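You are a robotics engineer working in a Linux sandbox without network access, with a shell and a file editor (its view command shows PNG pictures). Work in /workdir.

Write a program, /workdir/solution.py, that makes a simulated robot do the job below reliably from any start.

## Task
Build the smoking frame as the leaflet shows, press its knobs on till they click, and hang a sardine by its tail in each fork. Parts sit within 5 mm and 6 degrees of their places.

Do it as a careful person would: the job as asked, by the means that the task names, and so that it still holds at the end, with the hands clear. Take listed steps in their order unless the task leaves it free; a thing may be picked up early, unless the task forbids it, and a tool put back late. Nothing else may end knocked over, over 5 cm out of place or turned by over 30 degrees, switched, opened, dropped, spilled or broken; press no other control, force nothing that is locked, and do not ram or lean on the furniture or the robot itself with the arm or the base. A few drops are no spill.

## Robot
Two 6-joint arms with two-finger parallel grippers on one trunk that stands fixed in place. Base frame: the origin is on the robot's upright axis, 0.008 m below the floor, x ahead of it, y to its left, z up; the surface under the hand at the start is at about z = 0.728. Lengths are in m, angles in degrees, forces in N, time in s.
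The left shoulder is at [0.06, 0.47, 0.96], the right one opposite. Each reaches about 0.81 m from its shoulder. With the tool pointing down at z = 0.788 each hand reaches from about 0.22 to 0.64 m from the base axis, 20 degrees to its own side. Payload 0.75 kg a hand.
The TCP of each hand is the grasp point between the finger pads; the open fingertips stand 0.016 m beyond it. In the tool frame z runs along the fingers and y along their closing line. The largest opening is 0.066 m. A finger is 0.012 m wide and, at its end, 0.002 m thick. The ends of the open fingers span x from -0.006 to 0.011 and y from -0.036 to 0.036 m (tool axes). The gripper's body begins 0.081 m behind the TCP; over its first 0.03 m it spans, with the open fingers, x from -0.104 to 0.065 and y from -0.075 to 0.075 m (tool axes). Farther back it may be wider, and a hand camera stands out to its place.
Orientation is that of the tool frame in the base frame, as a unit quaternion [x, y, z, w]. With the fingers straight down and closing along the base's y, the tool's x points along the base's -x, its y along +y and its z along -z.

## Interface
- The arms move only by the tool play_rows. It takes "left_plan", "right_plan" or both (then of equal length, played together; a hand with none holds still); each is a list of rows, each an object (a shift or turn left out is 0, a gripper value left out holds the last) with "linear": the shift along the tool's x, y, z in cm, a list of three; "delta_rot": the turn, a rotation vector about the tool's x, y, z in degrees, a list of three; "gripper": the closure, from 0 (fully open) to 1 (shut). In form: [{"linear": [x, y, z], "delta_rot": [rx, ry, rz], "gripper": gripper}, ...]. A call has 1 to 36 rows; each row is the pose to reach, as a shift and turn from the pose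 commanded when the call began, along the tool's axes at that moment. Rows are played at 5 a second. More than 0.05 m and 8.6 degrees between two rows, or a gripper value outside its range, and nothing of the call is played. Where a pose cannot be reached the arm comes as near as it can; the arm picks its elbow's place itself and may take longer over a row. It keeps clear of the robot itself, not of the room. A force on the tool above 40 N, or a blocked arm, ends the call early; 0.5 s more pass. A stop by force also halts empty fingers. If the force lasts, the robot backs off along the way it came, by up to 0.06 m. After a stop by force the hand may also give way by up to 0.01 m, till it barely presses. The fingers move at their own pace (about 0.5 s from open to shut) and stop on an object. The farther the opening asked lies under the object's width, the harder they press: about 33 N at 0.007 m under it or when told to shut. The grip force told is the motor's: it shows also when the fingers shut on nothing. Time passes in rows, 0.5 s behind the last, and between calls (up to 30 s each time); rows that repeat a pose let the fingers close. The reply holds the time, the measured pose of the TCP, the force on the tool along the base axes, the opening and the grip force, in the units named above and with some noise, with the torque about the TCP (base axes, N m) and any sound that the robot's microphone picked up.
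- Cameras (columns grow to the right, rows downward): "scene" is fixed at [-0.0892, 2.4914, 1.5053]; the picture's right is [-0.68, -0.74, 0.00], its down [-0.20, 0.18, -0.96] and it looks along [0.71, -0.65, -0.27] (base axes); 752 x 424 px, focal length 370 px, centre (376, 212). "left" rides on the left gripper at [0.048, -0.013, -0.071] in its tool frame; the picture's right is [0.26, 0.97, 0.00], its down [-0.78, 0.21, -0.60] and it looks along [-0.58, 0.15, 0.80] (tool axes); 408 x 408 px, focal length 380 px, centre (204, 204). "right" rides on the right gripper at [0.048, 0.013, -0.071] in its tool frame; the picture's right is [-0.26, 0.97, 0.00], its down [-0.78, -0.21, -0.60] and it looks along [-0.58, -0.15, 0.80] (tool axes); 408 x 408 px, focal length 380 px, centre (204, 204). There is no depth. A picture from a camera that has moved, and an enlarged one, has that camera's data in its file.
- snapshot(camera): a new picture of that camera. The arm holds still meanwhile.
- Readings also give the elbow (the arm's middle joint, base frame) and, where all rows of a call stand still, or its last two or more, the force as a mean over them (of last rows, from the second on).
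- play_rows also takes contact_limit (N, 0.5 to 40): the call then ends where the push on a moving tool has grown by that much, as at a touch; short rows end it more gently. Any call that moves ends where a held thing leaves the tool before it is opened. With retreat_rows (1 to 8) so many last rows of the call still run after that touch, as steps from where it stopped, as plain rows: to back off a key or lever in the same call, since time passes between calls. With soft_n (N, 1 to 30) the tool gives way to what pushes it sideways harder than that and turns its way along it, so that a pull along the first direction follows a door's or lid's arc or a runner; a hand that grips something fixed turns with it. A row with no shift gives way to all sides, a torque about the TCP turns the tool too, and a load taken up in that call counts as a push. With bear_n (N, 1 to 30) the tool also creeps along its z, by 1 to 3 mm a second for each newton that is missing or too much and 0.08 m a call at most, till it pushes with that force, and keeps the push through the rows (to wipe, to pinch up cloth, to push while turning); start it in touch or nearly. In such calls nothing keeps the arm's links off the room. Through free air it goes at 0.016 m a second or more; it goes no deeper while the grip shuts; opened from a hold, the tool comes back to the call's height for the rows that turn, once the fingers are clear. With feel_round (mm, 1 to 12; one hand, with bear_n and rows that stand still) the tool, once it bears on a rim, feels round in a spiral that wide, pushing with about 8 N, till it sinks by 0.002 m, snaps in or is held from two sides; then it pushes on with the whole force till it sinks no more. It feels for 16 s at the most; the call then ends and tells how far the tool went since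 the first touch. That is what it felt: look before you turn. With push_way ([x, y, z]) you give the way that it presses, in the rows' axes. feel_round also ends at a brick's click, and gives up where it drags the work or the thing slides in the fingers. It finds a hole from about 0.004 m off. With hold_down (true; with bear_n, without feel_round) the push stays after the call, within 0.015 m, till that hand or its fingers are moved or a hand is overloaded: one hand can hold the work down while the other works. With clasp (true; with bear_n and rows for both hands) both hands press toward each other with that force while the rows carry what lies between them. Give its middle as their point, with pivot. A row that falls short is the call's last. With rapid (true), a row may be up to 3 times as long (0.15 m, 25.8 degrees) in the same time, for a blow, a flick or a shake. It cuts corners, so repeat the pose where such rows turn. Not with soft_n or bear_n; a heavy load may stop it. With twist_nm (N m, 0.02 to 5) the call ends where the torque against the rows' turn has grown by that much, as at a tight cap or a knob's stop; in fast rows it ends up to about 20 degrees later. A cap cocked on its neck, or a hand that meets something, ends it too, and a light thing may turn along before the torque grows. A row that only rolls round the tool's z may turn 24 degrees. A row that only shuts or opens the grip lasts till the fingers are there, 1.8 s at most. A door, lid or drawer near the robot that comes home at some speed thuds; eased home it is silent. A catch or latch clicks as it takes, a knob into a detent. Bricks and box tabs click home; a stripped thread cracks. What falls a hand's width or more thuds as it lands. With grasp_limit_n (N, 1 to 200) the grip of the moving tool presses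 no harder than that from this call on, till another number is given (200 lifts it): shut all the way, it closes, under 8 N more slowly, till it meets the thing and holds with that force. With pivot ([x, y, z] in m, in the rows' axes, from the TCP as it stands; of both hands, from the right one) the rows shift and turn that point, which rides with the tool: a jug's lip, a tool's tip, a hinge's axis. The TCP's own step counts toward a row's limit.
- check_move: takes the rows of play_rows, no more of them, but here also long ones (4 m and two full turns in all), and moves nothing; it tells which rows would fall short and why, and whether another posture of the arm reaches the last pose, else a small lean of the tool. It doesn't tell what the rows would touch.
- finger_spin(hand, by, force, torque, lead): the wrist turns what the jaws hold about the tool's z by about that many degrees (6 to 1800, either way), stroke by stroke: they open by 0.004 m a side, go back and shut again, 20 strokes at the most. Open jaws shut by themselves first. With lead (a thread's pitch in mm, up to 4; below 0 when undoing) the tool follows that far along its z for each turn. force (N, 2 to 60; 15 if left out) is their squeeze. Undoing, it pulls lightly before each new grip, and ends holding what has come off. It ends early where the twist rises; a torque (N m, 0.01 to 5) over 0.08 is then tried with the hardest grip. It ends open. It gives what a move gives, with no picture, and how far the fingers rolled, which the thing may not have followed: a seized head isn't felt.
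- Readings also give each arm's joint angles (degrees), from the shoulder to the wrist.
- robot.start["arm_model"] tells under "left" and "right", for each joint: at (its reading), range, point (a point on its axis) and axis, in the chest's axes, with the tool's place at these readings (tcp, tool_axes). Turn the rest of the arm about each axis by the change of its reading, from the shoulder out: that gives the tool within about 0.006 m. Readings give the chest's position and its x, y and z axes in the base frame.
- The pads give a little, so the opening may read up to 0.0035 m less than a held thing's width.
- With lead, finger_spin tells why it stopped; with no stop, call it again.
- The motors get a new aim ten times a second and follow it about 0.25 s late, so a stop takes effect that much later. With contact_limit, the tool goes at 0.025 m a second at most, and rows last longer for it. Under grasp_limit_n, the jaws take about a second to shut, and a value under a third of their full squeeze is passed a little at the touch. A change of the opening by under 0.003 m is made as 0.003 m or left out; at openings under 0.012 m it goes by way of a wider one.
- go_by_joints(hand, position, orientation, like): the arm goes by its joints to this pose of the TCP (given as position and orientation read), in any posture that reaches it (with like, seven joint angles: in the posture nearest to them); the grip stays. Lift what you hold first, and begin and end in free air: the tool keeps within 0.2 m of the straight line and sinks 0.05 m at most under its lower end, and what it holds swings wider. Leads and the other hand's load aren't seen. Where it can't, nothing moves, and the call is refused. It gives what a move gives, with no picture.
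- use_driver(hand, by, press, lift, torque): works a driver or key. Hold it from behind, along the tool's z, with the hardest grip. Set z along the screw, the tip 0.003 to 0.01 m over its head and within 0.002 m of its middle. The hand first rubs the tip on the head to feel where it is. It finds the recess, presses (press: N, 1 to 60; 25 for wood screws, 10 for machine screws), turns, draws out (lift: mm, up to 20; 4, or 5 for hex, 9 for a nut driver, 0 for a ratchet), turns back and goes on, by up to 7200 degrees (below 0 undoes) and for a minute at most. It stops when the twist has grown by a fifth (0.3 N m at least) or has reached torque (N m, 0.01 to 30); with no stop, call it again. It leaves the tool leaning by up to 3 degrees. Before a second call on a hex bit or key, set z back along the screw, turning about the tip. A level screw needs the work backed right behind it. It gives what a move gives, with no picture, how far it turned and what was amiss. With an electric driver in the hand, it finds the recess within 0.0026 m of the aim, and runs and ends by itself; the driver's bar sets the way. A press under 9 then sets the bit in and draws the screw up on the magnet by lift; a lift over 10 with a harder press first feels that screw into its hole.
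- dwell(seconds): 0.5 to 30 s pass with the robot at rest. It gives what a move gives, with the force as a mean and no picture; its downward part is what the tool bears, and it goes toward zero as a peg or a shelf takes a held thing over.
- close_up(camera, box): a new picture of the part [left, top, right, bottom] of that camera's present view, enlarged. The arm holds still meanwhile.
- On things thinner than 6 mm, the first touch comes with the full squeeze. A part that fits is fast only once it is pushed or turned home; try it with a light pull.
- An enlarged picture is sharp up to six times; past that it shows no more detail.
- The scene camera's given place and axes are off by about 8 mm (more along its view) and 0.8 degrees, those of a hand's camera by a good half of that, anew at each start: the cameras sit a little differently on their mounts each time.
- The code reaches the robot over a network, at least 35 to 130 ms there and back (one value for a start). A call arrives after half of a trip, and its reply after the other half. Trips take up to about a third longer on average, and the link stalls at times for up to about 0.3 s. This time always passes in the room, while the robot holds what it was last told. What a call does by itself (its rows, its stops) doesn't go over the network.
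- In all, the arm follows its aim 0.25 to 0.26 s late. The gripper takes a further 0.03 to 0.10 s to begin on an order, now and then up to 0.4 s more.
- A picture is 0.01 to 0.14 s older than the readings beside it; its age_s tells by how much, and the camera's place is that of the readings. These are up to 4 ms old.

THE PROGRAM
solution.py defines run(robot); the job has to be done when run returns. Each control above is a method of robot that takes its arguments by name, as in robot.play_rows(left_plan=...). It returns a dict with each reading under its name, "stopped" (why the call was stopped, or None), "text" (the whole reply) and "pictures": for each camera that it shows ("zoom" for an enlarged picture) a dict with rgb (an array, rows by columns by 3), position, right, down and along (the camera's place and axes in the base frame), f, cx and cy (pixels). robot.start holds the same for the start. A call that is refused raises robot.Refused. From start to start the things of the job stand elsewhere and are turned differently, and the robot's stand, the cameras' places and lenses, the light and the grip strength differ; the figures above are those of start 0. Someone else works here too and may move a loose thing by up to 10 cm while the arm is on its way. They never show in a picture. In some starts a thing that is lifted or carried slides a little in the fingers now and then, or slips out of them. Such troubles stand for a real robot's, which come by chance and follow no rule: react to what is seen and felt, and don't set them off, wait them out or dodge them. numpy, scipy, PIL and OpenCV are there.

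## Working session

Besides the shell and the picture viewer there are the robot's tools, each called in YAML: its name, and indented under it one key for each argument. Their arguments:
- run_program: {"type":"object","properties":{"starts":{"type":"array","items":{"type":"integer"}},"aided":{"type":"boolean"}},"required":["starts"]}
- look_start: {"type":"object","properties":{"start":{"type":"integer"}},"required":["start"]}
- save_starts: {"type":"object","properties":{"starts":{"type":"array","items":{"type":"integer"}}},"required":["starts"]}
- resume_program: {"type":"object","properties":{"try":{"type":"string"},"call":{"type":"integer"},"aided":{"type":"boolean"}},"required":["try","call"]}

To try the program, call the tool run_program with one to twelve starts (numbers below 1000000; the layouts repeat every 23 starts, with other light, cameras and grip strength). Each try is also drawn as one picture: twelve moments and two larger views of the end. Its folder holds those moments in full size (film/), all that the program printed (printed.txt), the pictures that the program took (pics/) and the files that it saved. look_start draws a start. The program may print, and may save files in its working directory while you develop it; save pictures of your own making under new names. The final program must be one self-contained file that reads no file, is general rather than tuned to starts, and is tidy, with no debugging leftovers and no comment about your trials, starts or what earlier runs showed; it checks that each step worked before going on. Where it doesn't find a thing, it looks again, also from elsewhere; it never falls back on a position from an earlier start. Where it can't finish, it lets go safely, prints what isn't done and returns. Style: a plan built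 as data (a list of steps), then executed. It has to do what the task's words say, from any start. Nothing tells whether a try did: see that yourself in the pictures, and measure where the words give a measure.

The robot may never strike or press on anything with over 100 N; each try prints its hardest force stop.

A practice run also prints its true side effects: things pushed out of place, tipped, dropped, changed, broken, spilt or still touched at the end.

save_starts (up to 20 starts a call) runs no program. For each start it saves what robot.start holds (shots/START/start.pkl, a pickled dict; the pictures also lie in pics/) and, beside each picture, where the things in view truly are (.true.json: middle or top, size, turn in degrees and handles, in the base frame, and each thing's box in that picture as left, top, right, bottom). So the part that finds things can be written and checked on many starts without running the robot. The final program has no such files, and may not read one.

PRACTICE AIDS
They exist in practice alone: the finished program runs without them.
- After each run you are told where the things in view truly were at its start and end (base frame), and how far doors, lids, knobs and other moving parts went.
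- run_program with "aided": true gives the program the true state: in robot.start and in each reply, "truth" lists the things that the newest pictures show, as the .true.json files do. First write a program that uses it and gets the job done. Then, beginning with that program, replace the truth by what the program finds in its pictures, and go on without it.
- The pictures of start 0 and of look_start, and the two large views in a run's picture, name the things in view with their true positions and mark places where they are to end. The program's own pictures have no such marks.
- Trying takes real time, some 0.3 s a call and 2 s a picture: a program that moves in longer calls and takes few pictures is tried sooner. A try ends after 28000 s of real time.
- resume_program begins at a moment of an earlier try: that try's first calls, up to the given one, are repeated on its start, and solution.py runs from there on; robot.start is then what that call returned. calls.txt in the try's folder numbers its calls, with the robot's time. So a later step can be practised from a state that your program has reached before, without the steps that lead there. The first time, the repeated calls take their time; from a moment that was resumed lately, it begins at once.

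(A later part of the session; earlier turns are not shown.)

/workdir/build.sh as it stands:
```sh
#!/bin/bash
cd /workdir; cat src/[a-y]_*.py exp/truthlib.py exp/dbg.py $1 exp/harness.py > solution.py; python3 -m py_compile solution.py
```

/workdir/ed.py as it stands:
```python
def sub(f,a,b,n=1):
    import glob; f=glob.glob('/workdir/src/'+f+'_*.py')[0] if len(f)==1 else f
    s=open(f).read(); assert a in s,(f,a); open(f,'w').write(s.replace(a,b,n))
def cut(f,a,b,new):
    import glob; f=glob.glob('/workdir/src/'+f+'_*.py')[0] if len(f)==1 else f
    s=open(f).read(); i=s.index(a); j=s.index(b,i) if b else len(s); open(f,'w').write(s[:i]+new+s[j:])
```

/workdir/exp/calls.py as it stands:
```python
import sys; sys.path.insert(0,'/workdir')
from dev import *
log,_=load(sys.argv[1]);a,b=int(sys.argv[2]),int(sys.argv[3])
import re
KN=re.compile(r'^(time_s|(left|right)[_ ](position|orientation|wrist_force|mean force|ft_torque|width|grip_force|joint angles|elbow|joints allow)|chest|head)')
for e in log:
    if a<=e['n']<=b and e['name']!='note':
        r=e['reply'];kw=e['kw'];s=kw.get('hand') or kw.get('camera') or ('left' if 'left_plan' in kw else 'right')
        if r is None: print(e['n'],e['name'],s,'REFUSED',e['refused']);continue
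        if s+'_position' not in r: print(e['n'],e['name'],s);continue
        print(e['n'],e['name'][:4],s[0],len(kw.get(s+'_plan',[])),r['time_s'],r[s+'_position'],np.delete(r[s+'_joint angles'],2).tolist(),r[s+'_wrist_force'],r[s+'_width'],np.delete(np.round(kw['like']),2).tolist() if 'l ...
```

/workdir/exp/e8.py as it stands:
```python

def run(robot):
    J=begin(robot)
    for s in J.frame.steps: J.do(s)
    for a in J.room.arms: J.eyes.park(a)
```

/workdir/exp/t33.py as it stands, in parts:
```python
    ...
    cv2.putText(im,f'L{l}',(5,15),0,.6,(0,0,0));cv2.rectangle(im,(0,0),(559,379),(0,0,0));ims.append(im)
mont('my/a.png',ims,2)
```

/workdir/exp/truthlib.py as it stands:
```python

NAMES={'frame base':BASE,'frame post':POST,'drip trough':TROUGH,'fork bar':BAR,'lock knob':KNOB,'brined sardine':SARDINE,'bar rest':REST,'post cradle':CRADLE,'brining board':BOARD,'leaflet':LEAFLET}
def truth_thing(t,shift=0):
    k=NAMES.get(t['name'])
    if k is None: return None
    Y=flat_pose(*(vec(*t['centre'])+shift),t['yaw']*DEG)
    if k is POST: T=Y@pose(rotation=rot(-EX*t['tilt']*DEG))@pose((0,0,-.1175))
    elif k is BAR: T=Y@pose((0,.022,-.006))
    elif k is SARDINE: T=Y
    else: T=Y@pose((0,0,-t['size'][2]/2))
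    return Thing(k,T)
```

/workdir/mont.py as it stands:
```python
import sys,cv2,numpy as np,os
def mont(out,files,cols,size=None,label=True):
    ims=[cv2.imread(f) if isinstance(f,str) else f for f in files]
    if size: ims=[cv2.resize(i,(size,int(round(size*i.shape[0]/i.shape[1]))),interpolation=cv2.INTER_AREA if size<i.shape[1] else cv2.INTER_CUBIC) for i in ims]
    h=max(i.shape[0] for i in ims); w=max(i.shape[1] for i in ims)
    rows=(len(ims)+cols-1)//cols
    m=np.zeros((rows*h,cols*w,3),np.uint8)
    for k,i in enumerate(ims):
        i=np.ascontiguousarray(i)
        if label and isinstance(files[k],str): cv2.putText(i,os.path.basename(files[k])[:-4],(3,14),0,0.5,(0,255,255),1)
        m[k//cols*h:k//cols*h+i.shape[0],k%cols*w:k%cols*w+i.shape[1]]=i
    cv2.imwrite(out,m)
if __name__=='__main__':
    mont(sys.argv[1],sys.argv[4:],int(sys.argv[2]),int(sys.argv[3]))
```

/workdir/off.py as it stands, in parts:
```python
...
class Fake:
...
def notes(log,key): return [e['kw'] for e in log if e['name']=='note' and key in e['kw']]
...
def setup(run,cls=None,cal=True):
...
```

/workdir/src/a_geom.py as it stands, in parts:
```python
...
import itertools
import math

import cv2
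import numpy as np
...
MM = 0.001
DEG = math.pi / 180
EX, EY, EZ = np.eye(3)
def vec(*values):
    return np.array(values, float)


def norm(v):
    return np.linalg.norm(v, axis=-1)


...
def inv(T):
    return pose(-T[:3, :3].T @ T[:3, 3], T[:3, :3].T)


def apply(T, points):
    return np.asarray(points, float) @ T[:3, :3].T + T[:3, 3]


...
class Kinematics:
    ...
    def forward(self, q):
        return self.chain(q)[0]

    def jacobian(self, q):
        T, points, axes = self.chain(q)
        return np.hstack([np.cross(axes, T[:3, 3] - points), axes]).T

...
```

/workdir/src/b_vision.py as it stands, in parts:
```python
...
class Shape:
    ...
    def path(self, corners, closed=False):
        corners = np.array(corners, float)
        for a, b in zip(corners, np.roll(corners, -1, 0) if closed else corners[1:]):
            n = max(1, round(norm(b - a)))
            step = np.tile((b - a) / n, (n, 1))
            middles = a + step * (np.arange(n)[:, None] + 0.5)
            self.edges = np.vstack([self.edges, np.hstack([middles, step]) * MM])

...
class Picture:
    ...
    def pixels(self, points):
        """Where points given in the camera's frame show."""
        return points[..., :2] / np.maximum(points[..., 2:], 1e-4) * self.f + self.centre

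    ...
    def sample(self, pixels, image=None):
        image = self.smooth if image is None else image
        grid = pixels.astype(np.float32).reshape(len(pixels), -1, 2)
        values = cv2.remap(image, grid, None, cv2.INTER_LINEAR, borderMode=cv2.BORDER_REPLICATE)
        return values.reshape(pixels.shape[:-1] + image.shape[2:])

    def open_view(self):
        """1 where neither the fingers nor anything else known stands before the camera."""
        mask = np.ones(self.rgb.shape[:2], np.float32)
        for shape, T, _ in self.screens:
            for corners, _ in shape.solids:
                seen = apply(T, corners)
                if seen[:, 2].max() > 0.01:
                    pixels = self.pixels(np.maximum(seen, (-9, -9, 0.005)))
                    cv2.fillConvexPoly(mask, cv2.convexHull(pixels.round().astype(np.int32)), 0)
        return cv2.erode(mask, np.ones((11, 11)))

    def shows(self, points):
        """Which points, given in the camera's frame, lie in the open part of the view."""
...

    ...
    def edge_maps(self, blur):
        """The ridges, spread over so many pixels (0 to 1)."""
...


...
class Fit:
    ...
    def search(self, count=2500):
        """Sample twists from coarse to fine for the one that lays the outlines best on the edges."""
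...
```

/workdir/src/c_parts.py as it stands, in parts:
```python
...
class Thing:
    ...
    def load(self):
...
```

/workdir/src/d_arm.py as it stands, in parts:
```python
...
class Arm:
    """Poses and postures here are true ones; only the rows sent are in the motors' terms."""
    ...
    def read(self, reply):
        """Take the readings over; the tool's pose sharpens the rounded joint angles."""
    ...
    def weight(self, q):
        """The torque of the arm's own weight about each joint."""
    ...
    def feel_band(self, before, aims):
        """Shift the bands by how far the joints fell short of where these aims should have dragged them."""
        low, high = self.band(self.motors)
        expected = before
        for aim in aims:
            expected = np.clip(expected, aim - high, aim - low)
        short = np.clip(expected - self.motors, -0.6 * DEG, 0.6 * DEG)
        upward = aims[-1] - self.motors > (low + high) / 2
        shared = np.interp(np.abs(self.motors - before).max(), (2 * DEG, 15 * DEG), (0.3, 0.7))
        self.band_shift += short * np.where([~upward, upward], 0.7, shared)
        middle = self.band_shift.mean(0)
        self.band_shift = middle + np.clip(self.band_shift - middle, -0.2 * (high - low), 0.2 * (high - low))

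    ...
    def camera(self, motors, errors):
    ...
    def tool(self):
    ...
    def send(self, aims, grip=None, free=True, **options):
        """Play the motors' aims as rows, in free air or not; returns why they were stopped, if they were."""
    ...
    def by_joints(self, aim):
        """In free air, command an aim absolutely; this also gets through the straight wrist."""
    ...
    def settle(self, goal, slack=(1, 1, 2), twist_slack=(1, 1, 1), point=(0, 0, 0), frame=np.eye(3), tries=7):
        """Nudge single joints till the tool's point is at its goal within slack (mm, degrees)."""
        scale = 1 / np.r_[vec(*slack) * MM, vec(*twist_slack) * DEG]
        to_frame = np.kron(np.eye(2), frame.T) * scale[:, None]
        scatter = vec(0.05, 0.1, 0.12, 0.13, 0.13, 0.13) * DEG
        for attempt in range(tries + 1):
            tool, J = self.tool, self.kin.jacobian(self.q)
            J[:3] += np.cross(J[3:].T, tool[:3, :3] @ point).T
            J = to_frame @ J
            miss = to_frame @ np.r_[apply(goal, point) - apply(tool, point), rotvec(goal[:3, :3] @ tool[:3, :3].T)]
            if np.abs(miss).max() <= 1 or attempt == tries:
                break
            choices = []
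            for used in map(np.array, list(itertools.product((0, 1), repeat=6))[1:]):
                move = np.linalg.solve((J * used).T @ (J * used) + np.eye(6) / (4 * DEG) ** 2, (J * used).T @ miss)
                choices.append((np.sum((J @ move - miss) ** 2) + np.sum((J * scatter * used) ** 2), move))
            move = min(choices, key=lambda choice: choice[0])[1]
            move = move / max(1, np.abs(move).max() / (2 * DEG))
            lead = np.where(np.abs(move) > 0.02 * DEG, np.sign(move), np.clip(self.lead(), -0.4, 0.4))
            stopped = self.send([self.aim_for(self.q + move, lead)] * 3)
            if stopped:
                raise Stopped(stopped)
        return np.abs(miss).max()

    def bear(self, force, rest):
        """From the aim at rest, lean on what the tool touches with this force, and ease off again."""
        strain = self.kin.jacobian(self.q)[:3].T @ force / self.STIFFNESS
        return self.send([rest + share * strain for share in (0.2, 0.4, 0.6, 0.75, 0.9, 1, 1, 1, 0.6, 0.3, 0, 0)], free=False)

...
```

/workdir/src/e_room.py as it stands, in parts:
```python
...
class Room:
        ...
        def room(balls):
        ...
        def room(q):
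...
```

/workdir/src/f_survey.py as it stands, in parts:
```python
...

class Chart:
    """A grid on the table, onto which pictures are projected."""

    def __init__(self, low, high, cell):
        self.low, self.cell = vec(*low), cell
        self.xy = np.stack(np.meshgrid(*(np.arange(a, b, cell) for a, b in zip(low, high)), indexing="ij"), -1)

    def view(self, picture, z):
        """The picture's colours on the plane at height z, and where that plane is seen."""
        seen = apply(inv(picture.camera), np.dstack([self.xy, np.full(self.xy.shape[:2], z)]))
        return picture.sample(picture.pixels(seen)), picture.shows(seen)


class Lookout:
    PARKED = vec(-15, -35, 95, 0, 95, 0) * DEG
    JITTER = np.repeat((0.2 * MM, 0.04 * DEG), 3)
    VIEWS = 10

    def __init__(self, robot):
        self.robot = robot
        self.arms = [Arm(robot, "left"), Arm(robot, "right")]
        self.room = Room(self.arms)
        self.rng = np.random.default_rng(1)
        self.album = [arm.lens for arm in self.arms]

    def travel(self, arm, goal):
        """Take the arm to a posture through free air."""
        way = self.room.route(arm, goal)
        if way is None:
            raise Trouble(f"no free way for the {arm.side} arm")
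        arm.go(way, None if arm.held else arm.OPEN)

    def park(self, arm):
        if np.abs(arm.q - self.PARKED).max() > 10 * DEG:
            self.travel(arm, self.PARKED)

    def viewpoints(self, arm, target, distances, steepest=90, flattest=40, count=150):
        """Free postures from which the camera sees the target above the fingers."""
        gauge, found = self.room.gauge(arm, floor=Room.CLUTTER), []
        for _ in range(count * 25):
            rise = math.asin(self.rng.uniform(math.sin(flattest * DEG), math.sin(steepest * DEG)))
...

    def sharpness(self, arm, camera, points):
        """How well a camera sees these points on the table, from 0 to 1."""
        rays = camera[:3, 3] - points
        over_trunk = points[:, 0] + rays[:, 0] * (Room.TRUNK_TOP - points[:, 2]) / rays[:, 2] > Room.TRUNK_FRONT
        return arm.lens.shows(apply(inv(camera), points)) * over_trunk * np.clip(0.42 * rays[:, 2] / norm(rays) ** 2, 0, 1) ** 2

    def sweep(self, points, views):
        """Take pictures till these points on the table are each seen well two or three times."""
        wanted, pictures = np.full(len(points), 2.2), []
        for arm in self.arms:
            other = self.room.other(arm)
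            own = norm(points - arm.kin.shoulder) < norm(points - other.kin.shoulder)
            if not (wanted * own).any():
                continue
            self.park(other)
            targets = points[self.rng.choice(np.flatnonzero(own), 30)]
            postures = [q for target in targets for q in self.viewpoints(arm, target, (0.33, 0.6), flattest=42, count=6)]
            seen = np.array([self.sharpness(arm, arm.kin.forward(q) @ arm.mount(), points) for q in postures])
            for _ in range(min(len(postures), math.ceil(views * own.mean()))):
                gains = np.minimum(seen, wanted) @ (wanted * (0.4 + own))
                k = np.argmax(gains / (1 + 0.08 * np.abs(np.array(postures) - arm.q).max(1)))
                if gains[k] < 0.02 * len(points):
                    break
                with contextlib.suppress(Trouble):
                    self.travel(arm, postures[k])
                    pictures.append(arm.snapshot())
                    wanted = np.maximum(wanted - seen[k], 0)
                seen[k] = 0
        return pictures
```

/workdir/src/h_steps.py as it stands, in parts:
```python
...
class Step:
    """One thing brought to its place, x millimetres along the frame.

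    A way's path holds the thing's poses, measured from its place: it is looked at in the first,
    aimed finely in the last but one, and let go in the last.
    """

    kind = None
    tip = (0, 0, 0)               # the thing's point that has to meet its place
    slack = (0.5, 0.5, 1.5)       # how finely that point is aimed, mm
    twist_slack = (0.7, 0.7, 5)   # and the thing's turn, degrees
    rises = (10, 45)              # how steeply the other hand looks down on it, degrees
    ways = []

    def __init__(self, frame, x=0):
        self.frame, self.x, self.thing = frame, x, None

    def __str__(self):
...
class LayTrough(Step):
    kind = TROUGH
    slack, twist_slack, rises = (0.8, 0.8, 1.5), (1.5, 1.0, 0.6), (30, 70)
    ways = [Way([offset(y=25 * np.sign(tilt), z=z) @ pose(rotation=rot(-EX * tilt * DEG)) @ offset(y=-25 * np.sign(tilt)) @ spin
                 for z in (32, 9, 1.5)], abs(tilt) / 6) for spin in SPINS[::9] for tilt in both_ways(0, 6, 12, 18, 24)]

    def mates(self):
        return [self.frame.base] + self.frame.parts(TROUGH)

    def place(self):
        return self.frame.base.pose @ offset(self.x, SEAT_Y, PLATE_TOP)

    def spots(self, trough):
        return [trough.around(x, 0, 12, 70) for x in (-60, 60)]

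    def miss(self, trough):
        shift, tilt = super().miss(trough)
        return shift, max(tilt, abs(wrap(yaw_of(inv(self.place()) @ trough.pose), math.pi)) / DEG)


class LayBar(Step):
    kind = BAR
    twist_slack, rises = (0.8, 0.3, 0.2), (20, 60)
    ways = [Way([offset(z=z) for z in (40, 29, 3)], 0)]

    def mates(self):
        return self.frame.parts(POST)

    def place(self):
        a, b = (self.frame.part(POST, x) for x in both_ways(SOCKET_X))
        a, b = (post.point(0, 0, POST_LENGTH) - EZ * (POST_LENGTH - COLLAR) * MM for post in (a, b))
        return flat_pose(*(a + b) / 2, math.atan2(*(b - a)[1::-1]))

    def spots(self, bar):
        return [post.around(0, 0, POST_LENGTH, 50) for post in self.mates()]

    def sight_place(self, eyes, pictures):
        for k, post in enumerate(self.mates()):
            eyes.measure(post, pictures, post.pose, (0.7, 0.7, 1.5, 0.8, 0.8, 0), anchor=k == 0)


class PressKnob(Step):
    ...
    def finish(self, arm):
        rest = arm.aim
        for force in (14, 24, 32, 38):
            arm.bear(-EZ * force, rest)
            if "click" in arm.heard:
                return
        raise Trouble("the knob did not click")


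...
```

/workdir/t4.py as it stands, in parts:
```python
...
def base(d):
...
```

```bash
cd /workdir && cat runs/019_start1/out.txt
```

```text
all rows 1 1 1 1 1 4 4 4 6 6 7 7 9 9 11 12 12 12 12 12 12 12 12 11 11 9 8 6 5 4 2 2 1 1 -0 -1 -3 -4 -5 -5 -6 -8 -8 -9 -10 -11 -11 -11 -11 -11 -11 -11 -11 -11 -9 -7 -7 -7 -5 -5 -3
all rows 2 5 5 9 9 9 10 12 13 16 16 16 16 19 19 21 21 21 21 21 21 21 21 21 21 21 21 19 19 19 19 16 16 16 13 13 12 12 11 9 6 6 5 5 5 5 4 4 4 4 4 4 4 4 4 4 4 4 4 4 4
all rows 3 9 9 9 9 11 11 11 13 13 13 16 18 18 19 19 19 19 19 18 18 15 15 14 14 14 14 12 12 9 9 8 8 6 6 5 3 3 3 2 2 -0 -2 -5 -5 -6 -6 -6 -6 -6 -6 -6 -1 -0 2 3 3 3 9 9 12
all rows 4 -3 -2 4 4 2 7 5 4 9 9 10 10 14 13 14 15 14 11 12 10 10 6 6 3 3 3 2 2 2 2 -1 -4 -4 -4 -8 -5 -5 -8 -10 -12 -11 -13 -13 -15 -16 -16 -13 -12 -12 -12 -9 -9 -7 -7 -9 -3 -3 -3 -2 -2
all rows 5 0 1 6 5 3 7 10 7 13 11 13 11 15 13 18 17 18 16 17 14 15 12 13 6 8 6 2 3 4 5 1 1 2 -2 -2 -5 -5 -5 -6 -9 -7 -12 -8 -8 -11 -15 -14 -10 -8 -8 -5 -8 -5 -8 -8 -1 -1 -6 -2 -4
all rows 6 4 3 2 2 6 4 7 8 8 8 9 10 10 11 14 11 11 11 10 9 9 9 9 9 9 6 5 5 3 -1 -1 -1 -1 -5 -5 -5 -8 -8 -8 -8 -12 -12 -12 -12 -12 -12 -13 -13 -13 -13 -13 -12 -11 -9 -5 -8 -7 -6 -3 -2
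all joints 1 -2 -1 0 2 1 3 4 6 6 6 8 9 10 12 12 12 12 12 12 11 12 12 10 9 9 7 5 5 4 4 3 2 0 -0 -1 -3 -3 -5 -5 -7 -8 -8 -10 -11 -12 -12 -12 -12 -12 -12 -11 -11 -10 -9 -8 -8 -5 -5 -5 -2
all joints 2 6 7 8 8 10 11 11 12 15 15 15 17 17 20 20 20 20 20 20 20 20 20 20 19 20 20 20 20 20 20 18 17 15 14 14 13 12 12 11 10 9 6 5 5 3 3 3 3 3 3 3 3 3 3 3 3 3 3 3 3
all joints 3 11 11 10 10 11 14 14 14 14 14 14 14 16 18 19 19 19 19 19 18 18 17 15 14 10 10 8 8 8 8 6 4 3 4 1 -0 -0 -0 -1 -3 -3 -4 -3 -6 -8 -8 -8 -7 -5 -4 -4 -3 -2 -1 1 1 2 3 4 6
all joints 4 -2 -1 0 -0 5 5 9 6 6 11 8 12 12 12 15 14 14 9 9 11 11 7 7 7 3 2 4 1 1 -2 -4 -4 -4 -7 -7 -8 -9 -9 -11 -11 -10 -12 -14 -14 -15 -12 -12 -11 -11 -12 -12 -9 -8 -9 -3 -3 -6 0 -1 -2
all joints 5 1 4 2 2 7 3 4 7 11 11 12 16 14 16 16 16 15 16 15 12 11 9 11 10 11 5 10 6 5 5 1 3 -2 -1 1 -4 -5 -3 -6 -4 -8 -11 -11 -9 -14 -9 -11 -11 -13 -7 -9 -9 -5 -5 -2 -3 -3 -3 -0 -2
all joints 6 -1 3 3 3 3 3 5 8 8 8 11 12 12 12 12 12 12 12 12 10 9 9 9 6 6 6 3 3 1 0 0 0 -5 -4 -4 -4 -4 -8 -8 -8 -12 -12 -12 -12 -14 -15 -15 -15 -15 -13 -12 -11 -8 -7 -7 -7 -2 -5 -2 0
j5 rows 5 4 4 4 4 4 9 9 9 7 11 11 11 16 16 16 16 17 17 13 13 13 13 13 8 8 8 8 4 4 4 4 4 -2 -2 -2 -2 -1 -6 -6 -6 -6 -13 -13 -13 -13 -13 -13 -14 -14 -14 -4 -4 -4 -4 -4 -1 -1 -2 -2 -2
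j5 joints 5 -1 -1 7 7 7 7 6 6 4 12 12 13 13 12 16 16 16 16 16 10 10 10 11 11 10 10 10 4 4 4 4 4 3 3 3 -6 -6 -6 -6 -6 -7 -8 -8 -8 -13 -17 -9 -8 -8 -8 -9 -9 -9 -2 -3 -3 -3 -3 -3 -3
aim 1 2 3 4 5 6 7 8 9 10 11 12 13 14 15 14 13 12 11 10 9 8 7 6 5 4 3 2 1 0 -1 -2 -3 -4 -5 -6 -7 -8 -9 -10 -11 -12 -13 -14 -15 -14 -13 -12 -11 -10 -9 -8 -7 -6 -5 -4 -3 -2 -1 0
plain [-0.12  0.9   0.76 -0.09  0.15 -0.09] [0.22 0.37 0.29 0.25 0.26 0.23] [0.27 0.43 0.26 0.27 0.3  0.22]
Traceback (most recent call last):
  File "solution.py", line 936, in send
    reply = self.robot.play_rows(**{self.side + "_plan": rows}, **options)
  File "solution.py", line 1990, in g
    try: r=f(**kw)
           ~^^^^^^
Refused: row 1 steps farther than a row can; nothing moved

The above exception was the direct cause of the following exception:

Traceback (most recent call last):
  File "solution.py", line 2001, in run
    try: _run(L)
         ~~~~^^^
  File "solution.py", line 1971, in run
    if mode=='ramp': a.send([t-x*DEG for x in(2,2,1.6,1.2,.9,.6,.3,0,0,0)])
                     ~~~~~~^^^^^^^^^^^^^^^^^^^^^^^^^^^^^^^^^^^^^^^^^^^^^^^^
  File "solution.py", line 938, in send
    raise Trouble(f"a move was refused: {refusal}") from refusal
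<run_path>.Trouble: a move was refused: row 1 steps farther than a row can; nothing moved
```

```bash
cd /workdir && python3 - <<'EOF'
from off import *
log,pics=load('019');L=Lookout(Fake(log,pics));a=L.arms[1];out=[]
for e in log[1:]:
    r=e['reply']
    if r and 'right_plan' in e['kw']:
        a.read(r);t=a.nominal.jacobian(a.motors).T@np.r_[r['right_mean force'],r['right_ft_torque']];out.append((e['n'],a.motors/DEG,t))
for n,q,t in out[60:86]: print(n,(q-(30,20,70,10,55,0)).round(2),t.round(2))
EOF
```

```text
128 [-0.21  0.69  0.59 -0.22  0.39 -0.01] [-0.05  0.39  1.29 -0.1   0.83  0.  ]
129 [-0.21  0.69  0.59 -0.22  0.39 -0.01] [ 0.19  0.33  1.42 -0.01  0.96  0.03]
130 [-0.21  0.69  0.59 -0.22  0.39 -0.01] [ 0.17  0.14  0.98 -0.02  0.69 -0.03]
131 [-0.21  0.69  0.59 -0.22  0.39 -0.01] [ 0.17  0.14  1.02 -0.01  0.72  0.01]
132 [-0.21  0.69  0.58 -0.22  0.38 -0.01] [-0.39 -0.72 -0.72 -0.06 -0.28  0.02]
133 [-0.2   0.69  0.59 -0.19  0.89  0.01] [ 0.04  0.23  1.26 -0.03  0.87  0.05]
134 [-0.21  0.69  0.59 -0.1   0.89 -0.08] [ 0.02 -0.05  0.21 -0.01  0.2   0.01]
135 [-0.21  0.69  0.59 -0.1   0.89 -0.08] [-0.14 -0.49 -0.5  -0.03 -0.18 -0.07]
136 [-0.2   0.69  0.6  -0.1   0.7  -0.1 ] [-0.07 -0.79 -0.97  0.   -0.41 -0.06]
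137 [-0.22  0.69  0.62 -0.19  1.12  0.02] [-0.05  0.26  1.17 -0.08  0.76 -0.02]
138 [-0.22  0.69  0.59 -0.19  1.09  0.01] [-0.29 -0.36 -0.32 -0.07 -0.07 -0.03]
139 [-0.22  0.69  0.59 -0.19  1.09  0.01] [-0.07 -0.38 -0.4  -0.02 -0.15 -0.05]
140 [-0.21  0.7   0.62 -0.1   1.62 -0.1 ] [ 0.17  0.4   1.47 -0.04  0.94  0.01]
141 [-0.21  0.7   0.62 -0.1   1.62 -0.1 ] [ 0.09  0.33  1.53 -0.06  1.04  0.03]
142 [-0.2   0.72  0.63 -0.1   1.61 -0.1 ] [-0.03  0.48  1.72 -0.11  1.13  0.02]
143 [-0.2   0.72  0.63 -0.1   1.61 -0.1 ] [ 0.07  0.29  1.52 -0.07  1.06  0.02]
144 [-0.21  0.77  0.5  -0.1   1.71 -0.1 ] [ 0.01  0.36  1.7  -0.09  1.14  0.03]
145 [-0.21  0.77  0.5  -0.1   1.71 -0.1 ] [ 0.12  0.44  1.7  -0.06  1.13  0.02]
146 [-0.2   0.76  0.49 -0.09  1.31 -0.09] [-0.04 -0.22  0.11 -0.06  0.24 -0.04]
147 [-0.2   0.76  0.49 -0.09  1.31 -0.09] [-0.3  -0.26 -0.04 -0.12  0.1  -0.05]
148 [-0.2   0.76  0.49 -0.09  1.31 -0.09] [ 0.09  0.08  0.67 -0.05  0.5  -0.02]
149 [-0.2   0.74  0.48 -0.09  1.31 -0.09] [-0.12  0.39  1.51 -0.17  0.98 -0.01]
150 [-0.2   0.74  0.48 -0.09  1.31 -0.09] [ 0.24  0.43  1.76 -0.09  1.19 -0.04]
151 [-0.21  0.76  0.45 -0.1   0.77 -0.1 ] [-0.19 -0.34 -0.24 -0.08 -0.02 -0.05]
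152 [-0.21  0.76  0.45 -0.1   0.77 -0.1 ] [-0.01 -0.59 -0.5   0.01 -0.11 -0.02]
153 [-0.21  0.76  0.45 -0.1   0.77 -0.1 ] [ 0.02  0.11  0.8  -0.08  0.58 -0.04]
```

```bash
cd /workdir && python3 - <<'EOF'
from off import *
log,pics=load('018');L=Lookout(Fake(log,pics));R={e['n']:e['reply'] for e in log if e['reply']}
for a in L.arms:
    X=[];s=a.side
    for e in log:
        k=e['kw']
        if e['name']=='note' and k.get('feel')==s and R[e['n']][s+'_width']>.06:
            r=R[e['n']];X.append((a.nominal.jacobian(k['motors']).T@np.r_[r[s+'_mean force'],r[s+'_ft_torque']],k['motors']-k['aims'][-1],a.weight(k['motors'])))
    X=np.array(X)
    print([ (np.linalg.lstsq(np.c_[X[:,0,j],X[:,2,j],np.ones(len(X))],X[:,1,j],rcond=None)[0][0]**-1).round() for j in range(6)],[ (np.linalg.lstsq(np.c_[X[:,1,j],X[:,2,j],np.ones(len(X))],X[:,0,j],rcond=None)[0][0]).round() for j in range(6)],X[:,0].std(0))
EOF
cat > exp/e9.py <<'EOF'

def run(robot):
    L=Lookout(robot);a=L.arms[1];L.park(L.arms[0])
    Arm.feel_band=lambda *x:None
    q0=vec(30,30,60,10,55,0)*DEG
    a.by_joints(q0);a.by_joints(q0)
    rng=np.random.default_rng(0);W=vec(0,0,0,1,1,1);F=vec(.6,1.4,.9,.6,.6,.6)
    for mode in('ramp','slow','slower','dither','wdither','long'):
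        a.by_joints(q0);r=[]
        for k in range(16):
            t=q0+rng.uniform(-.7,.7,6)*DEG
            if mode=='ramp': a.send([t-x*DEG for x in(0,1,2,2,1.6,1.2,.9,.6,.3,0,0,0)])
            if mode=='slow': a.send([t-x*DEG for x in np.r_[0,1,2,2,np.linspace(1.6,0,20),0,0]])
            if mode=='slower': a.send([t-x*DEG for x in np.r_[0,1,2,2,1.5,1,np.linspace(.7,0,28),0,0]])
            if mode=='dither': a.send([t+x*DEG*F for x in(0,1,1,0,-.8,-.8,.65,.65,-.5,-.5,.4,.4,-.3,-.3,.15,.15,0,0,0)])
            if mode=='wdither': a.send([t-x*DEG for x in(0,1,2,2,1.6,1.2,.9,.6,.3,0)]+[t+x*DEG*W for x in(.7,-.6,.5,-.4,.3,-.2,.1,0,0)])
            if mode=='long': a.send([t-x*DEG for x in(0,1,2,2,1.6,1.2,.9,.6,.3)+(0,)*20])
            r.append(np.r_[(a.motors-t)/DEG,(a.nominal.forward(a.motors)-a.nominal.forward(t))[:3,3]/MM])
        print(mode,np.mean(r,0).round(2),np.std(r,0).round(2),(np.std(np.diff(r,axis=0),0)/1.41).round(2))
EOF
./build.sh exp/e9.py
```

```text
[np.float64(658.0), np.float64(128.0), np.float64(157.0), np.float64(1108.0), np.float64(-928.0), np.float64(16.0)] [np.float64(15.0), np.float64(25.0), np.float64(104.0), np.float64(1.0), np.float64(-45.0), np.float64(3.0)] [0.6   0.582 1.215 0.211 0.847 0.053]
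[np.float64(212.0), np.float64(109.0), np.float64(206.0), np.float64(103.0), np.float64(-1273.0), np.float64(13.0)] [np.float64(39.0), np.float64(49.0), np.float64(71.0), np.float64(3.0), np.float64(-26.0), np.float64(1.0)] [0.498 0.821 0.986 0.174 0.72  0.043]
```

run_program:
  starts: [1]
  aided: true

```text
start 1: the program ran to its end; ended at 515 s after 106 calls; force stops 0; side effects: none; picture: runs/020_start1/film.png
truly, at the start (base frame, m): frame base middle [0.536, 0.065, 0.735], turned -90.0 degrees; frame post middle [0.341, 0.451, 0.734], turned -12.0 degrees; drip trough middle [0.414, 0.168, 0.728], turned -97.0 degrees; frame post middle [0.282, -0.312, 0.734], turned -176.0 degrees; drip trough middle [0.416, -0.042, 0.728], turned -96.0 degrees; fork bar middle [0.322, 0.063, 0.736], turned -92.0 degrees; brined sardine middle [0.497, 0.48, 0.735], turned -93.0 degrees; brined sardine middle [0.567, 0.448, 0.735], turned 90.0 degrees; brined sardine middle [0.624, 0.516, 0.735], turned 96.0 degrees; brined sardine middle [0.451, -0.337, 0.735], turned -85.0 degrees; brined sardine middle [0.517, -0.335, 0.735], turned -90.0 degrees; brined sardine middle [0.663, -0.338, 0.73], turned -11.0 degrees; lock knob middle [0.44, 0.291, 0.732], turned -58.0 degrees; lock knob middle [0.356, -0.186, 0.732], turned -174.0 degrees; post cradle middle [0.337, 0.439, 0.725], turned -102.0 degrees; post cradle middle [0.28, -0.299, 0.725], turned -86.0 degrees
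truly, at the end (base frame, m): frame base middle [0.536, 0.065, 0.735], turned -90.0 degrees; frame post middle [0.341, 0.451, 0.734], turned -12.0 degrees; drip trough middle [0.414, 0.168, 0.728], turned -97.0 degrees; frame post middle [0.282, -0.312, 0.734], turned -176.0 degrees; drip trough middle [0.416, -0.042, 0.728], turned -96.0 degrees; fork bar middle [0.322, 0.063, 0.736], turned -92.0 degrees; brined sardine middle [0.497, 0.48, 0.735], turned -93.0 degrees; brined sardine middle [0.567, 0.448, 0.735], turned 90.0 degrees; brined sardine middle [0.624, 0.516, 0.735], turned 96.0 degrees; brined sardine middle [0.451, -0.337, 0.735], turned -85.0 degrees; brined sardine middle [0.517, -0.335, 0.735], turned -90.0 degrees; brined sardine middle [0.663, -0.338, 0.73], turned -11.0 degrees; lock knob middle [0.44, 0.291, 0.732], turned -58.0 degrees; lock knob middle [0.356, -0.186, 0.732], turned -174.0 degrees; brining board middle [0.517, -0.333, 0.721], turned -88.0 degrees; bar rest middle [0.342, 0.063, 0.723], turned -92.0 degrees
```

```bash
cd /workdir && cat runs/020_start1/out.txt
```

```text
ramp [-0.29  0.47  0.45 -0.17 -0.07 -0.21  1.45 -3.39 -8.25] [0.07 0.14 0.25 0.18 0.21 0.14 0.51 0.48 1.09] [0.08 0.17 0.28 0.21 0.24 0.12 0.53 0.48 1.19]
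slow [-0.28  0.51  0.57 -0.16  0.05 -0.1   0.72 -3.52 -9.78] [0.08 0.09 0.17 0.23 0.2  0.17 0.62 0.57 1.23] [0.08 0.08 0.15 0.27 0.2  0.19 0.59 0.46 1.32]
slower [ -0.3    0.58   0.55  -0.21   0.03  -0.05   1.09  -3.73 -10.34] [0.04 0.08 0.11 0.11 0.19 0.08 0.54 0.37 0.85] [0.04 0.08 0.11 0.11 0.21 0.08 0.64 0.4  0.72]
dither [  0.05   1.2    0.69  -0.09   0.3    0.02  -1.65  -0.51 -18.45] [0.1  0.2  0.28 0.2  0.18 0.18 0.73 1.13 2.  ] [0.11 0.21 0.3  0.2  0.23 0.18 0.86 1.35 1.98]
wdither [ -0.26   0.68   0.64  -0.01   0.1   -0.06   0.26  -3.12 -12.12] [0.04 0.1  0.17 0.12 0.17 0.11 0.41 0.56 1.22] [0.04 0.11 0.17 0.14 0.2  0.13 0.41 0.52 1.3 ]
long [-0.28  0.5   0.42 -0.21 -0.03 -0.15  1.46 -3.37 -8.5 ] [0.08 0.15 0.28 0.19 0.27 0.18 0.49 0.89 0.78] [0.08 0.12 0.23 0.22 0.25 0.18 0.64 0.96 0.94]
```

```bash
cd /workdir && python3 - <<'EOF'
from ed import *
sub('d','''        shared = np.interp(np.abs(self.motors - before).max(), (2 * DEG, 15 * DEG), (0.3, 0.7))
        self.band_shift += short * np.where([~upward, upward], 0.7, shared)
''','''        self.band_shift += short * np.where([~upward, upward], 0.3, 0.2)
''')
sub('d','-0.2 * (high - low), 0.2 * (high - low))','-0.1 * (high - low), 0.1 * (high - low))')
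sub('d','scatter = vec(0.05, 0.1, 0.12, 0.13, 0.13, 0.13) * DEG','scatter = vec(0.06, 0.1, 0.14, 0.15, 0.17, 0.14) * DEG')
cut('d','        return self.send([rest + share','    def open','''        self.send([rest + share * strain for share in (0.2, 0.4, 0.6, 0.75, 0.9, 1, 1, 1)], free=False)
        heard = self.heard
        print('   bear', force, self.force, self.tool[:3, 3], self.width)  # DEBUG
        self.send(list(np.linspace(self.aim, rest, 5)) + [rest], free=False)
        print('   rest', self.force, self.tool[:3, 3])  # DEBUG
        return heard + self.heard

''')
sub('h','''        for force in (14, 24, 32, 38):
            arm.bear(-EZ * force, rest)
            if "click" in arm.heard:''','''        for force in (14, 20, 26, 32, 36):
            if re.search("heard.*(snap|click)", arm.bear(-EZ * force, rest)):''')
sub('a','import math\n','import math\nimport re\n')
sub('h','slack = (0.5, 0.5, 1.5) ','slack = (0.8, 0.8, 1.8) ')
sub('h','(0.8, 0.8, 1.5), (1.5, 1.0, 0.6)','(1.2, 1.2, 2), (1.5, 1.0, 0.8)')
sub('h','(0.8, 0.3, 0.2)','(1.0, 0.45, 0.3)')
sub('exp/dbg.py',"    def_","",1) if False else None
EOF
./build.sh exp/e8.py
```

```text
(no output)
```

run_program:
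  starts: [1,2]
  aided: true

```text
start 1: the program ran to its end; ended at 528 s after 255 calls; force stops 0; side effects: sf trough1 is still touched; picture: runs/021_start1/film.png
truly, at the start (base frame, m): frame base middle [0.536, 0.065, 0.735], turned -90.0 degrees; frame post middle [0.341, 0.451, 0.734], turned -12.0 degrees; drip trough middle [0.414, 0.168, 0.728], turned -97.0 degrees; frame post middle [0.282, -0.312, 0.734], turned -176.0 degrees; drip trough middle [0.416, -0.042, 0.728], turned -96.0 degrees; fork bar middle [0.322, 0.063, 0.736], turned -92.0 degrees; brined sardine middle [0.497, 0.48, 0.735], turned -93.0 degrees; brined sardine middle [0.567, 0.448, 0.735], turned 90.0 degrees; brined sardine middle [0.624, 0.516, 0.735], turned 96.0 degrees; brined sardine middle [0.451, -0.337, 0.735], turned -85.0 degrees; brined sardine middle [0.517, -0.335, 0.735], turned -90.0 degrees; brined sardine middle [0.663, -0.338, 0.73], turned -11.0 degrees; lock knob middle [0.44, 0.291, 0.732], turned -58.0 degrees; lock knob middle [0.356, -0.186, 0.732], turned -174.0 degrees; post cradle middle [0.337, 0.439, 0.725], turned -102.0 degrees; post cradle middle [0.28, -0.299, 0.725], turned -86.0 degrees
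truly, at the end (base frame, m): frame base middle [0.536, 0.065, 0.735], turned -90.0 degrees; frame post middle [0.567, 0.255, 0.842], turned 151.0 degrees; drip trough middle [0.527, 0.135, 0.739], turned -89.0 degrees; frame post middle [0.569, -0.125, 0.842], turned 32.0 degrees; drip trough middle [0.517, -0.026, 0.76], turned -85.0 degrees; fork bar middle [0.322, 0.063, 0.736], turned -92.0 degrees; brined sardine middle [0.497, 0.48, 0.735], turned -93.0 degrees; brined sardine middle [0.567, 0.448, 0.735], turned 90.0 degrees; brined sardine middle [0.624, 0.516, 0.735], turned 96.0 degrees; brined sardine middle [0.451, -0.337, 0.735], turned -85.0 degrees; brined sardine middle [0.517, -0.335, 0.735], turned -90.0 degrees; brined sardine middle [0.663, -0.338, 0.73], turned -11.0 degrees; lock knob middle [0.44, 0.291, 0.732], turned -58.0 degrees; lock knob middle [0.356, -0.186, 0.732], turned -174.0 degrees; bar rest middle [0.342, 0.063, 0.723], turned -92.0 degrees; brining board middle [0.517, -0.333, 0.721], turned -88.0 degrees
Traceback (most recent call last):
  File "solution.py", line 1982, in run
    try: _run(L)
         ~~~~^^^
  File "solution.py", line 1954, in run
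    for s in J.frame.steps: J.do(s)
                            ~~~~^^^
  File "solution.py", line 1892, in do
    self.put(choice.arm, step, choice.put)
    ~~~~~~~~^^^^^^^^^^^^^^^^^^^^^^^^^^^^^^
  File "solution.py", line 1870, in put
    arm.line(tools()[-3])
    ~~~~~~~~^^^^^^^^^^^^^
  File "solution.py", line 1030, in line
    raise Trouble("a straight move is out of reach")
<run_path>.Trouble: a straight move is out of reach

start 2: the program ran to its end; ended at 454 s after 216 calls; force stops 0; side effects: none; picture: runs/021_start2/film.png
truly, at the start (base frame, m): frame base middle [0.553, 0.124, 0.743], turned 97.0 degrees; frame post middle [0.315, 0.501, 0.742], turned -11.0 degrees; drip trough middle [0.418, 0.23, 0.736], turned -88.0 degrees; frame post middle [0.318, -0.201, 0.742], turned 175.0 degrees; drip trough middle [0.421, 0.048, 0.736], turned -93.0 degrees; fork bar middle [0.327, 0.139, 0.744], turned -91.0 degrees; brined sardine middle [0.472, 0.502, 0.743], turned 76.0 degrees; brined sardine middle [0.54, 0.485, 0.743], turned 85.0 degrees; brined sardine middle [0.606, 0.482, 0.743], turned 88.0 degrees; brined sardine middle [0.481, -0.295, 0.743], turned -98.0 degrees; brined sardine middle [0.569, -0.287, 0.743], turned 98.0 degrees; brined sardine middle [0.666, -0.267, 0.738], turned 96.0 degrees; lock knob middle [0.385, 0.398, 0.74], turned -82.0 degrees; lock knob middle [0.383, -0.1, 0.74], turned -102.0 degrees; post cradle middle [0.312, 0.489, 0.733], turned -101.0 degrees; brining board middle [0.54, 0.484, 0.729], turned -93.0 degrees
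truly, at the end (base frame, m): frame base middle [0.553, 0.124, 0.743], turned 97.0 degrees; frame post middle [0.498, 0.309, 0.85], turned 155.0 degrees; drip trough middle [0.418, 0.23, 0.736], turned -88.0 degrees; frame post middle [0.545, -0.069, 0.85], turned 39.0 degrees; drip trough middle [0.434, 0.01, 0.736], turned -94.0 degrees; fork bar middle [0.327, 0.139, 0.744], turned -91.0 degrees; brined sardine middle [0.472, 0.502, 0.743], turned 76.0 degrees; brined sardine middle [0.54, 0.485, 0.743], turned 85.0 degrees; brined sardine middle [0.606, 0.482, 0.743], turned 88.0 degrees; brined sardine middle [0.481, -0.295, 0.743], turned -98.0 degrees; brined sardine middle [0.569, -0.287, 0.743], turned 98.0 degrees; brined sardine middle [0.666, -0.267, 0.738], turned 96.0 degrees; lock knob middle [0.385, 0.398, 0.74], turned -82.0 degrees; lock knob middle [0.383, -0.1, 0.74], turned -102.0 degrees; bar rest middle [0.348, 0.139, 0.731], turned -91.0 degrees; post cradle middle [0.32, -0.188, 0.733], turned -95.0 degrees
Traceback (most recent call last):
  File "solution.py", line 1982, in run
    try: _run(L)
         ~~~~^^^
  File "solution.py", line 1954, in run
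    for s in J.frame.steps: J.do(s)
                            ~~~~^^^
  File "solution.py", line 1891, in do
    self.take(choice)
    ~~~~~~~~~^^^^^^^^
  File "solution.py", line 1817, in take
    raise Lost(thing)
<run_path>.Lost: the trough is not to be seen where it was expected
```

```bash
cd /workdir && sed -n '/trough at/,/Traceback/p' runs/021_start1/out.txt | cut -c1-150;  sed -n '/trough at/,/Traceback/p' runs/021_start2/out.txt; cat > exp/tr.py <<'EOF'
"""where the truth of things changed"""
import sys; sys.path.insert(0,'/workdir')
from dev import *
log,_=load(sys.argv[1]);name=sys.argv[2];a,b=(int(sys.argv[3]),int(sys.argv[4])) if len(sys.argv)>3 else (0,1e9);seen=[]
for e in log:
    for t in ((e['reply'] or {}).get('truth') or []):
        k=(tuple(t['centre']),t['yaw'],t['tilt'])
        if name in t['name'] and k not in seen:
            seen.append(k)
            if a<=e['n']<=b: print(e['n'],e['name'][:5],t['name'],*k)
EOF
python3 exp/tr.py 021_start2 trough; python3 exp/calls.py 021_start2 208 216;  python3 exp/tr.py 021_start1 trough
```

```text
the trough at -86 mm along the frame ('left', np.float64(0.9), array([ 35.,  58.,  55.,  -0.,  67., -55.])) call 187
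    fit 193 trough [ -4.5 -10.1  -1.1  -0.    0.    0.1] [0.77] [-0.04 -0.03]
    settle 0 0.82
    settle 0 0.18
    shut 53.2
    fit 204 base [-0.8  0.2  1.  -0.   0.   0. ] [0.78 0.65 0.68 0.68] [ 0.18 -0.03 -0.04 -0.01]
    fit 204 trough [ 0.8  1.2 -0.7  0.2 -0.1 -0.2] [0.77 0.55 0.38 0.59] [0. 0. 0. 0.]
  hover off 0.6 0.4
    settle 1 0.6
   lag 3.3 [-1.7562  1.5485 -3.3225] [-7.4  6.5  3.7]
    fit 210 base [ 1.1  0.5 -1.9  0.  -0.  -0. ] [0.77 0.66] [0.06 0.03]
    fit 210 trough [-0.6 -0.1 -0.4 -1.1 -0.   0.4] [0.52 0.48] [-0.  0.]
  end off [4.5495 1.7488]
    fit 220 base [ 0.9  1.6 -2.2  0.   0.  -0. ] [0.77 0.72 0.81 0.64] [-0.04  0.16 -0.14 -0.16]
    fit 220 trough [-0.7  0.6 -2.6 -1.9  1.8  0.1] [0.55 0.57 0.79 0.63] [ 0.  0. -0.  0.]
  sits [1.7592 1.6399 2.6263] 2.3482308563044256
the trough at +86 mm along the frame ('right', np.float64(3.6), array([ 44.,  61.,  49.,   3.,  51., -50.])) call 220
    fit 226 trough [ 0.3  1.1 -0.7 -0.   0.  -0.1] [0.9] [ 0.03 -0.  ]
    settle 0 0.63
    settle 0 0.68
    shut 53.2
    fit 238 base [ 0.3 -1.1 -1.7  0.   0.   0.1] [0.68 0.74 0.58 0.78] [-0.03 -0.03  0.03 -0.21]
    fit 238 trough [ 1.6 -0.5 -0.4 -0.3  0.4  0.3] [0.83 0.84 0.9  0.82] [-0.01 -0.   -0.02 -0.  ]
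  hover off 2.0 0.5
    settle 7 3.3
   lag 12.2 [ -4.2816  -2.2229 -12.1598] [-0.4 -1.6 17.3]
    fit 255 base [ 0.6 -1.1 -1.8  0.   0.   0. ] [0.67 0.72 0.71 0.87] [ 0.03 -0.15 -0.06 -0.01]
    fit 255 trough [  0.3   0.6  -2.8  -2.5 -14.7  -1.1] [0.83 0.9  0.85 0.85] [-0.01  0.   -0.    0.01]
  hover off 15.1 13.8
Traceback (most recent call last):
the trough at -86 mm along the frame ('left', np.float64(4.3), array([ 36.,  62.,  50.,  22.,  41., -64.])) call 201
    fit 210 trough [-11.3  -5.    1.   -0.    0.   -1.3] [0.41] [-0.07 -0.06]
    settle 1 0.88
    settle 0 0.28
    shut 2.0
Traceback (most recent call last):
0 start drip trough (0.418, 0.23, 0.736) -88.0 0
0 start drip trough (0.421, 0.048, 0.736) -93.0 0
209 play_ drip trough (0.461, 0.01, 0.736) -94.0 0
214 play_ drip trough (0.434, 0.01, 0.736) -94.0 0
208 go_b l 0 435.2 [0.5452, 0.2041, 1.0868] [28.2, 4.9, 100.2, 6.7, 11.6, -20.0] [-4.7, 2.7, -2.0] 0.0661 [28.0, 5.0, 99.0, 8.0, 12.0, -21.0] 
209 play l 22 440.2 [0.4222, 0.0779, 0.8029] [38.6, 38.3, 88.9, 37.4, 41.4, -76.7] [1.5, -0.3, 2.0] 0.0661  
210 snapshot left
211 play l 10 443.1 [0.4113, 0.053, 0.7695] [41.7, 43.7, 86.1, 39.1, 38.3, -77.7] [-3.6, 4.0, 1.9] 0.0661  
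212 play l 3 444.3 [0.4096, 0.0531, 0.7692] [41.7, 43.7, 86.1, 39.1, 38.8, -77.7] [-0.6, 0.1, -0.1] 0.0661  
213 play l 9 446.6 [0.4082, 0.0432, 0.7512] [42.8, 46.8, 84.1, 39.4, 37.3, -77.0] [-3.8, 3.6, 1.5] 0.0661  
214 play l 6 448.8 [0.4081, 0.0425, 0.7515] [42.8, 46.8, 84.0, 39.6, 37.2, -76.8] [-4.1, 3.5, 2.1] 0.002  
215 play l 4 450.6 [0.4082, 0.0429, 0.7512] [42.8, 46.8, 84.0, 39.4, 37.2, -76.8] [-3.4, 3.0, 1.7] 0.0661  
216 play l 12 453.5 [0.4114, 0.074, 0.8034] [39.7, 37.6, 90.0, 37.5, 41.1, -76.9] [3.2, -3.8, -2.7] 0.0661  
0 start drip trough (0.414, 0.168, 0.728) -97.0 0
0 start drip trough (0.416, -0.042, 0.728) -96.0 0
192 play_ drip trough (0.407, 0.138, 0.728) -97.0 0
196 play_ drip trough (0.408, 0.138, 0.728) -97.0 0
197 play_ drip trough (0.407, 0.138, 0.812) -97.0 0
198 play_ drip trough (0.524, 0.13, 0.769) -90.0 0
199 play_ drip trough (0.525, 0.131, 0.769) -90.0 0
205 play_ drip trough (0.524, 0.133, 0.742) -90.0 0
206 play_ drip trough (0.525, 0.131, 0.745) -90.0 0
207 play_ drip trough (0.526, 0.128, 0.742) -90.0 1
208 play_ drip trough (0.527, 0.128, 0.741) -90.0 1
211 play_ drip trough (0.527, 0.129, 0.74) -90.0 2
229 play_ drip trough (0.42, -0.04, 0.729) -96.0 1
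230 play_ drip trough (0.414, -0.058, 0.807) -96.0 1
231 play_ drip trough (0.523, -0.023, 0.772) -90.0 12
232 play_ drip trough (0.524, -0.023, 0.772) -90.0 12
239 play_ drip trough (0.527, 0.133, 0.739) -90.0 2
239 play_ drip trough (0.526, -0.019, 0.757) -87.0 17
240 play_ drip trough (0.526, -0.018, 0.757) -86.0 17
241 play_ drip trough (0.525, -0.018, 0.757) -87.0 17
242 play_ drip trough (0.526, 0.134, 0.74) -90.0 2
242 play_ drip trough (0.525, -0.019, 0.757) -87.0 17
246 play_ drip trough (0.527, 0.134, 0.74) -90.0 2
246 play_ drip trough (0.526, -0.018, 0.757) -87.0 16
247 play_ drip trough (0.527, 0.135, 0.742) -89.0 0
247 play_ drip trough (0.526, -0.018, 0.756) -87.0 15
249 play_ drip trough (0.527, 0.135, 0.739) -89.0 2
249 play_ drip trough (0.517, -0.026, 0.76) -85.0 16
```

```bash
cd /workdir && python3 - <<'EOF'
from ed import *
cut('f','class Chart:','class Lookout:','''class Chart:
    """A grid on the table, onto which pictures are projected."""

    WAYS = np.array([(math.cos(k * math.pi / 12), math.sin(k * math.pi / 12), 0) for k in range(12)])

    def __init__(self, low, high, cell):
        self.low, self.cell = vec(*low), cell
        self.xy = np.stack(np.meshgrid(*(np.arange(a, b, cell) for a, b in zip(low, high)), indexing="ij"), -1)

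    def points(self, z):
        return np.dstack([self.xy, np.full(self.xy.shape[:2], z)])

    def view(self, picture, z):
        """The picture's colours on the plane at height z, and where that plane is seen."""
        seen = apply(inv(picture.camera), self.points(z))
        return picture.sample(picture.pixels(seen)), picture.shows(seen)

    def blend(self, pictures, z, feature):
        """The mean of a feature of the colours on a plane over the pictures, and its weight."""
        weights = [sharpness(p, p.camera, self.points(z)) for p in pictures]
        total = sum(feature(self.view(p, z)[0]) * weight for p, weight in zip(pictures, weights))
        return total / (sum(weights) + 1e-6), sum(weights)

    def edges(self, pictures, z):
        """For twelve ways on a plane, how much the pictures agree that an edge runs that way through each cell."""
        points = self.points(z)
        total, weights = np.zeros((12,) + points.shape[:2], np.float32), 0.15
        for p in pictures:
            weight = sharpness(p, p.camera, points)
            cells = np.nonzero(weight > 0.1)
            seen = apply(inv(p.camera), points[cells]).astype(np.float32)
            if len(seen):
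                maps = p.edge_maps(max(1, round(0.7 * self.cell * p.f / np.median(seen[:, 2]))))
                u, v = (p.pixels(seen) + 0.5).astype(int).T
                for k, way in enumerate(self.WAYS @ p.camera[:3, :3]):
                    du, dv = (way[:2] - seen[:, :2] * (way[2] / seen[:, 2:])).T
                    across = np.round(np.arctan2(-du, dv) * (12 / math.pi)).astype(int) % 12
                    total[k][cells] += weight[cells] * maps[across, v, u]
                weights = weights + weight * (weight > 0.1)
        return (total / weights).astype(np.float32)


''')
cut('f','    def sharpness(self','    def sweep','')
sub('f','self.sharpness(arm, arm.kin','sharpness(arm.lens, arm.kin')
sub('f','class Chart:','''def sharpness(lens, camera, points):
    """How well a camera sees these points on the table, from 0 to 1."""
    rays = camera[:3, 3] - points
    over_trunk = points[..., 0] + rays[..., 0] * (Room.TRUNK_TOP - points[..., 2]) / rays[..., 2] > Room.TRUNK_FRONT
    steep_and_near = np.clip(rays[..., 2] / norm(rays), 0, 1) * np.minimum(0.42 / norm(rays), 1)
    return lens.shows(apply(inv(camera), points)) * over_trunk * steep_and_near ** 2


class Chart:''')
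EOF
cat > exp/t37.py <<'EOF'
import sys; sys.path.insert(0,'/workdir')
from off import *
L,log,P=setup(sys.argv[1]);base=notes(log,'base')[0]['base'];n=max(notes(log,'sweep')[0]['sweep']);P=[p for p in P if 0<p.n<=n];zt=L.room.table
C=Chart((0.15,base[1,3]-.8),(1.05,base[1,3]+.8),0.002);t0=time.time()
E=C.edges(P,zt+.02);print(time.time()-t0);t0=time.time();E=C.edges(P,zt+.02);print(time.time()-t0)
col=np.dstack([C.blend(P,zt+.01,lambda c:c[...,k])[0] for k in(2,1,0)]);w=C.blend(P,zt+.01,greenness)[1]
f=lambda a:np.ascontiguousarray(a[::-1,::-1].clip(0,255).astype(np.uint8))
mont('my/a.png',[f(col),f(np.dstack([E.max(0)*300]*3)),f(np.dstack([w*40]*3)),f(np.dstack([C.blend(P,zt+.01,greenness)[0]*255]*3))],2,700)
EOF
python3 exp/t37.py 017
```

```text
7.654417514801025
2.7023892402648926
```

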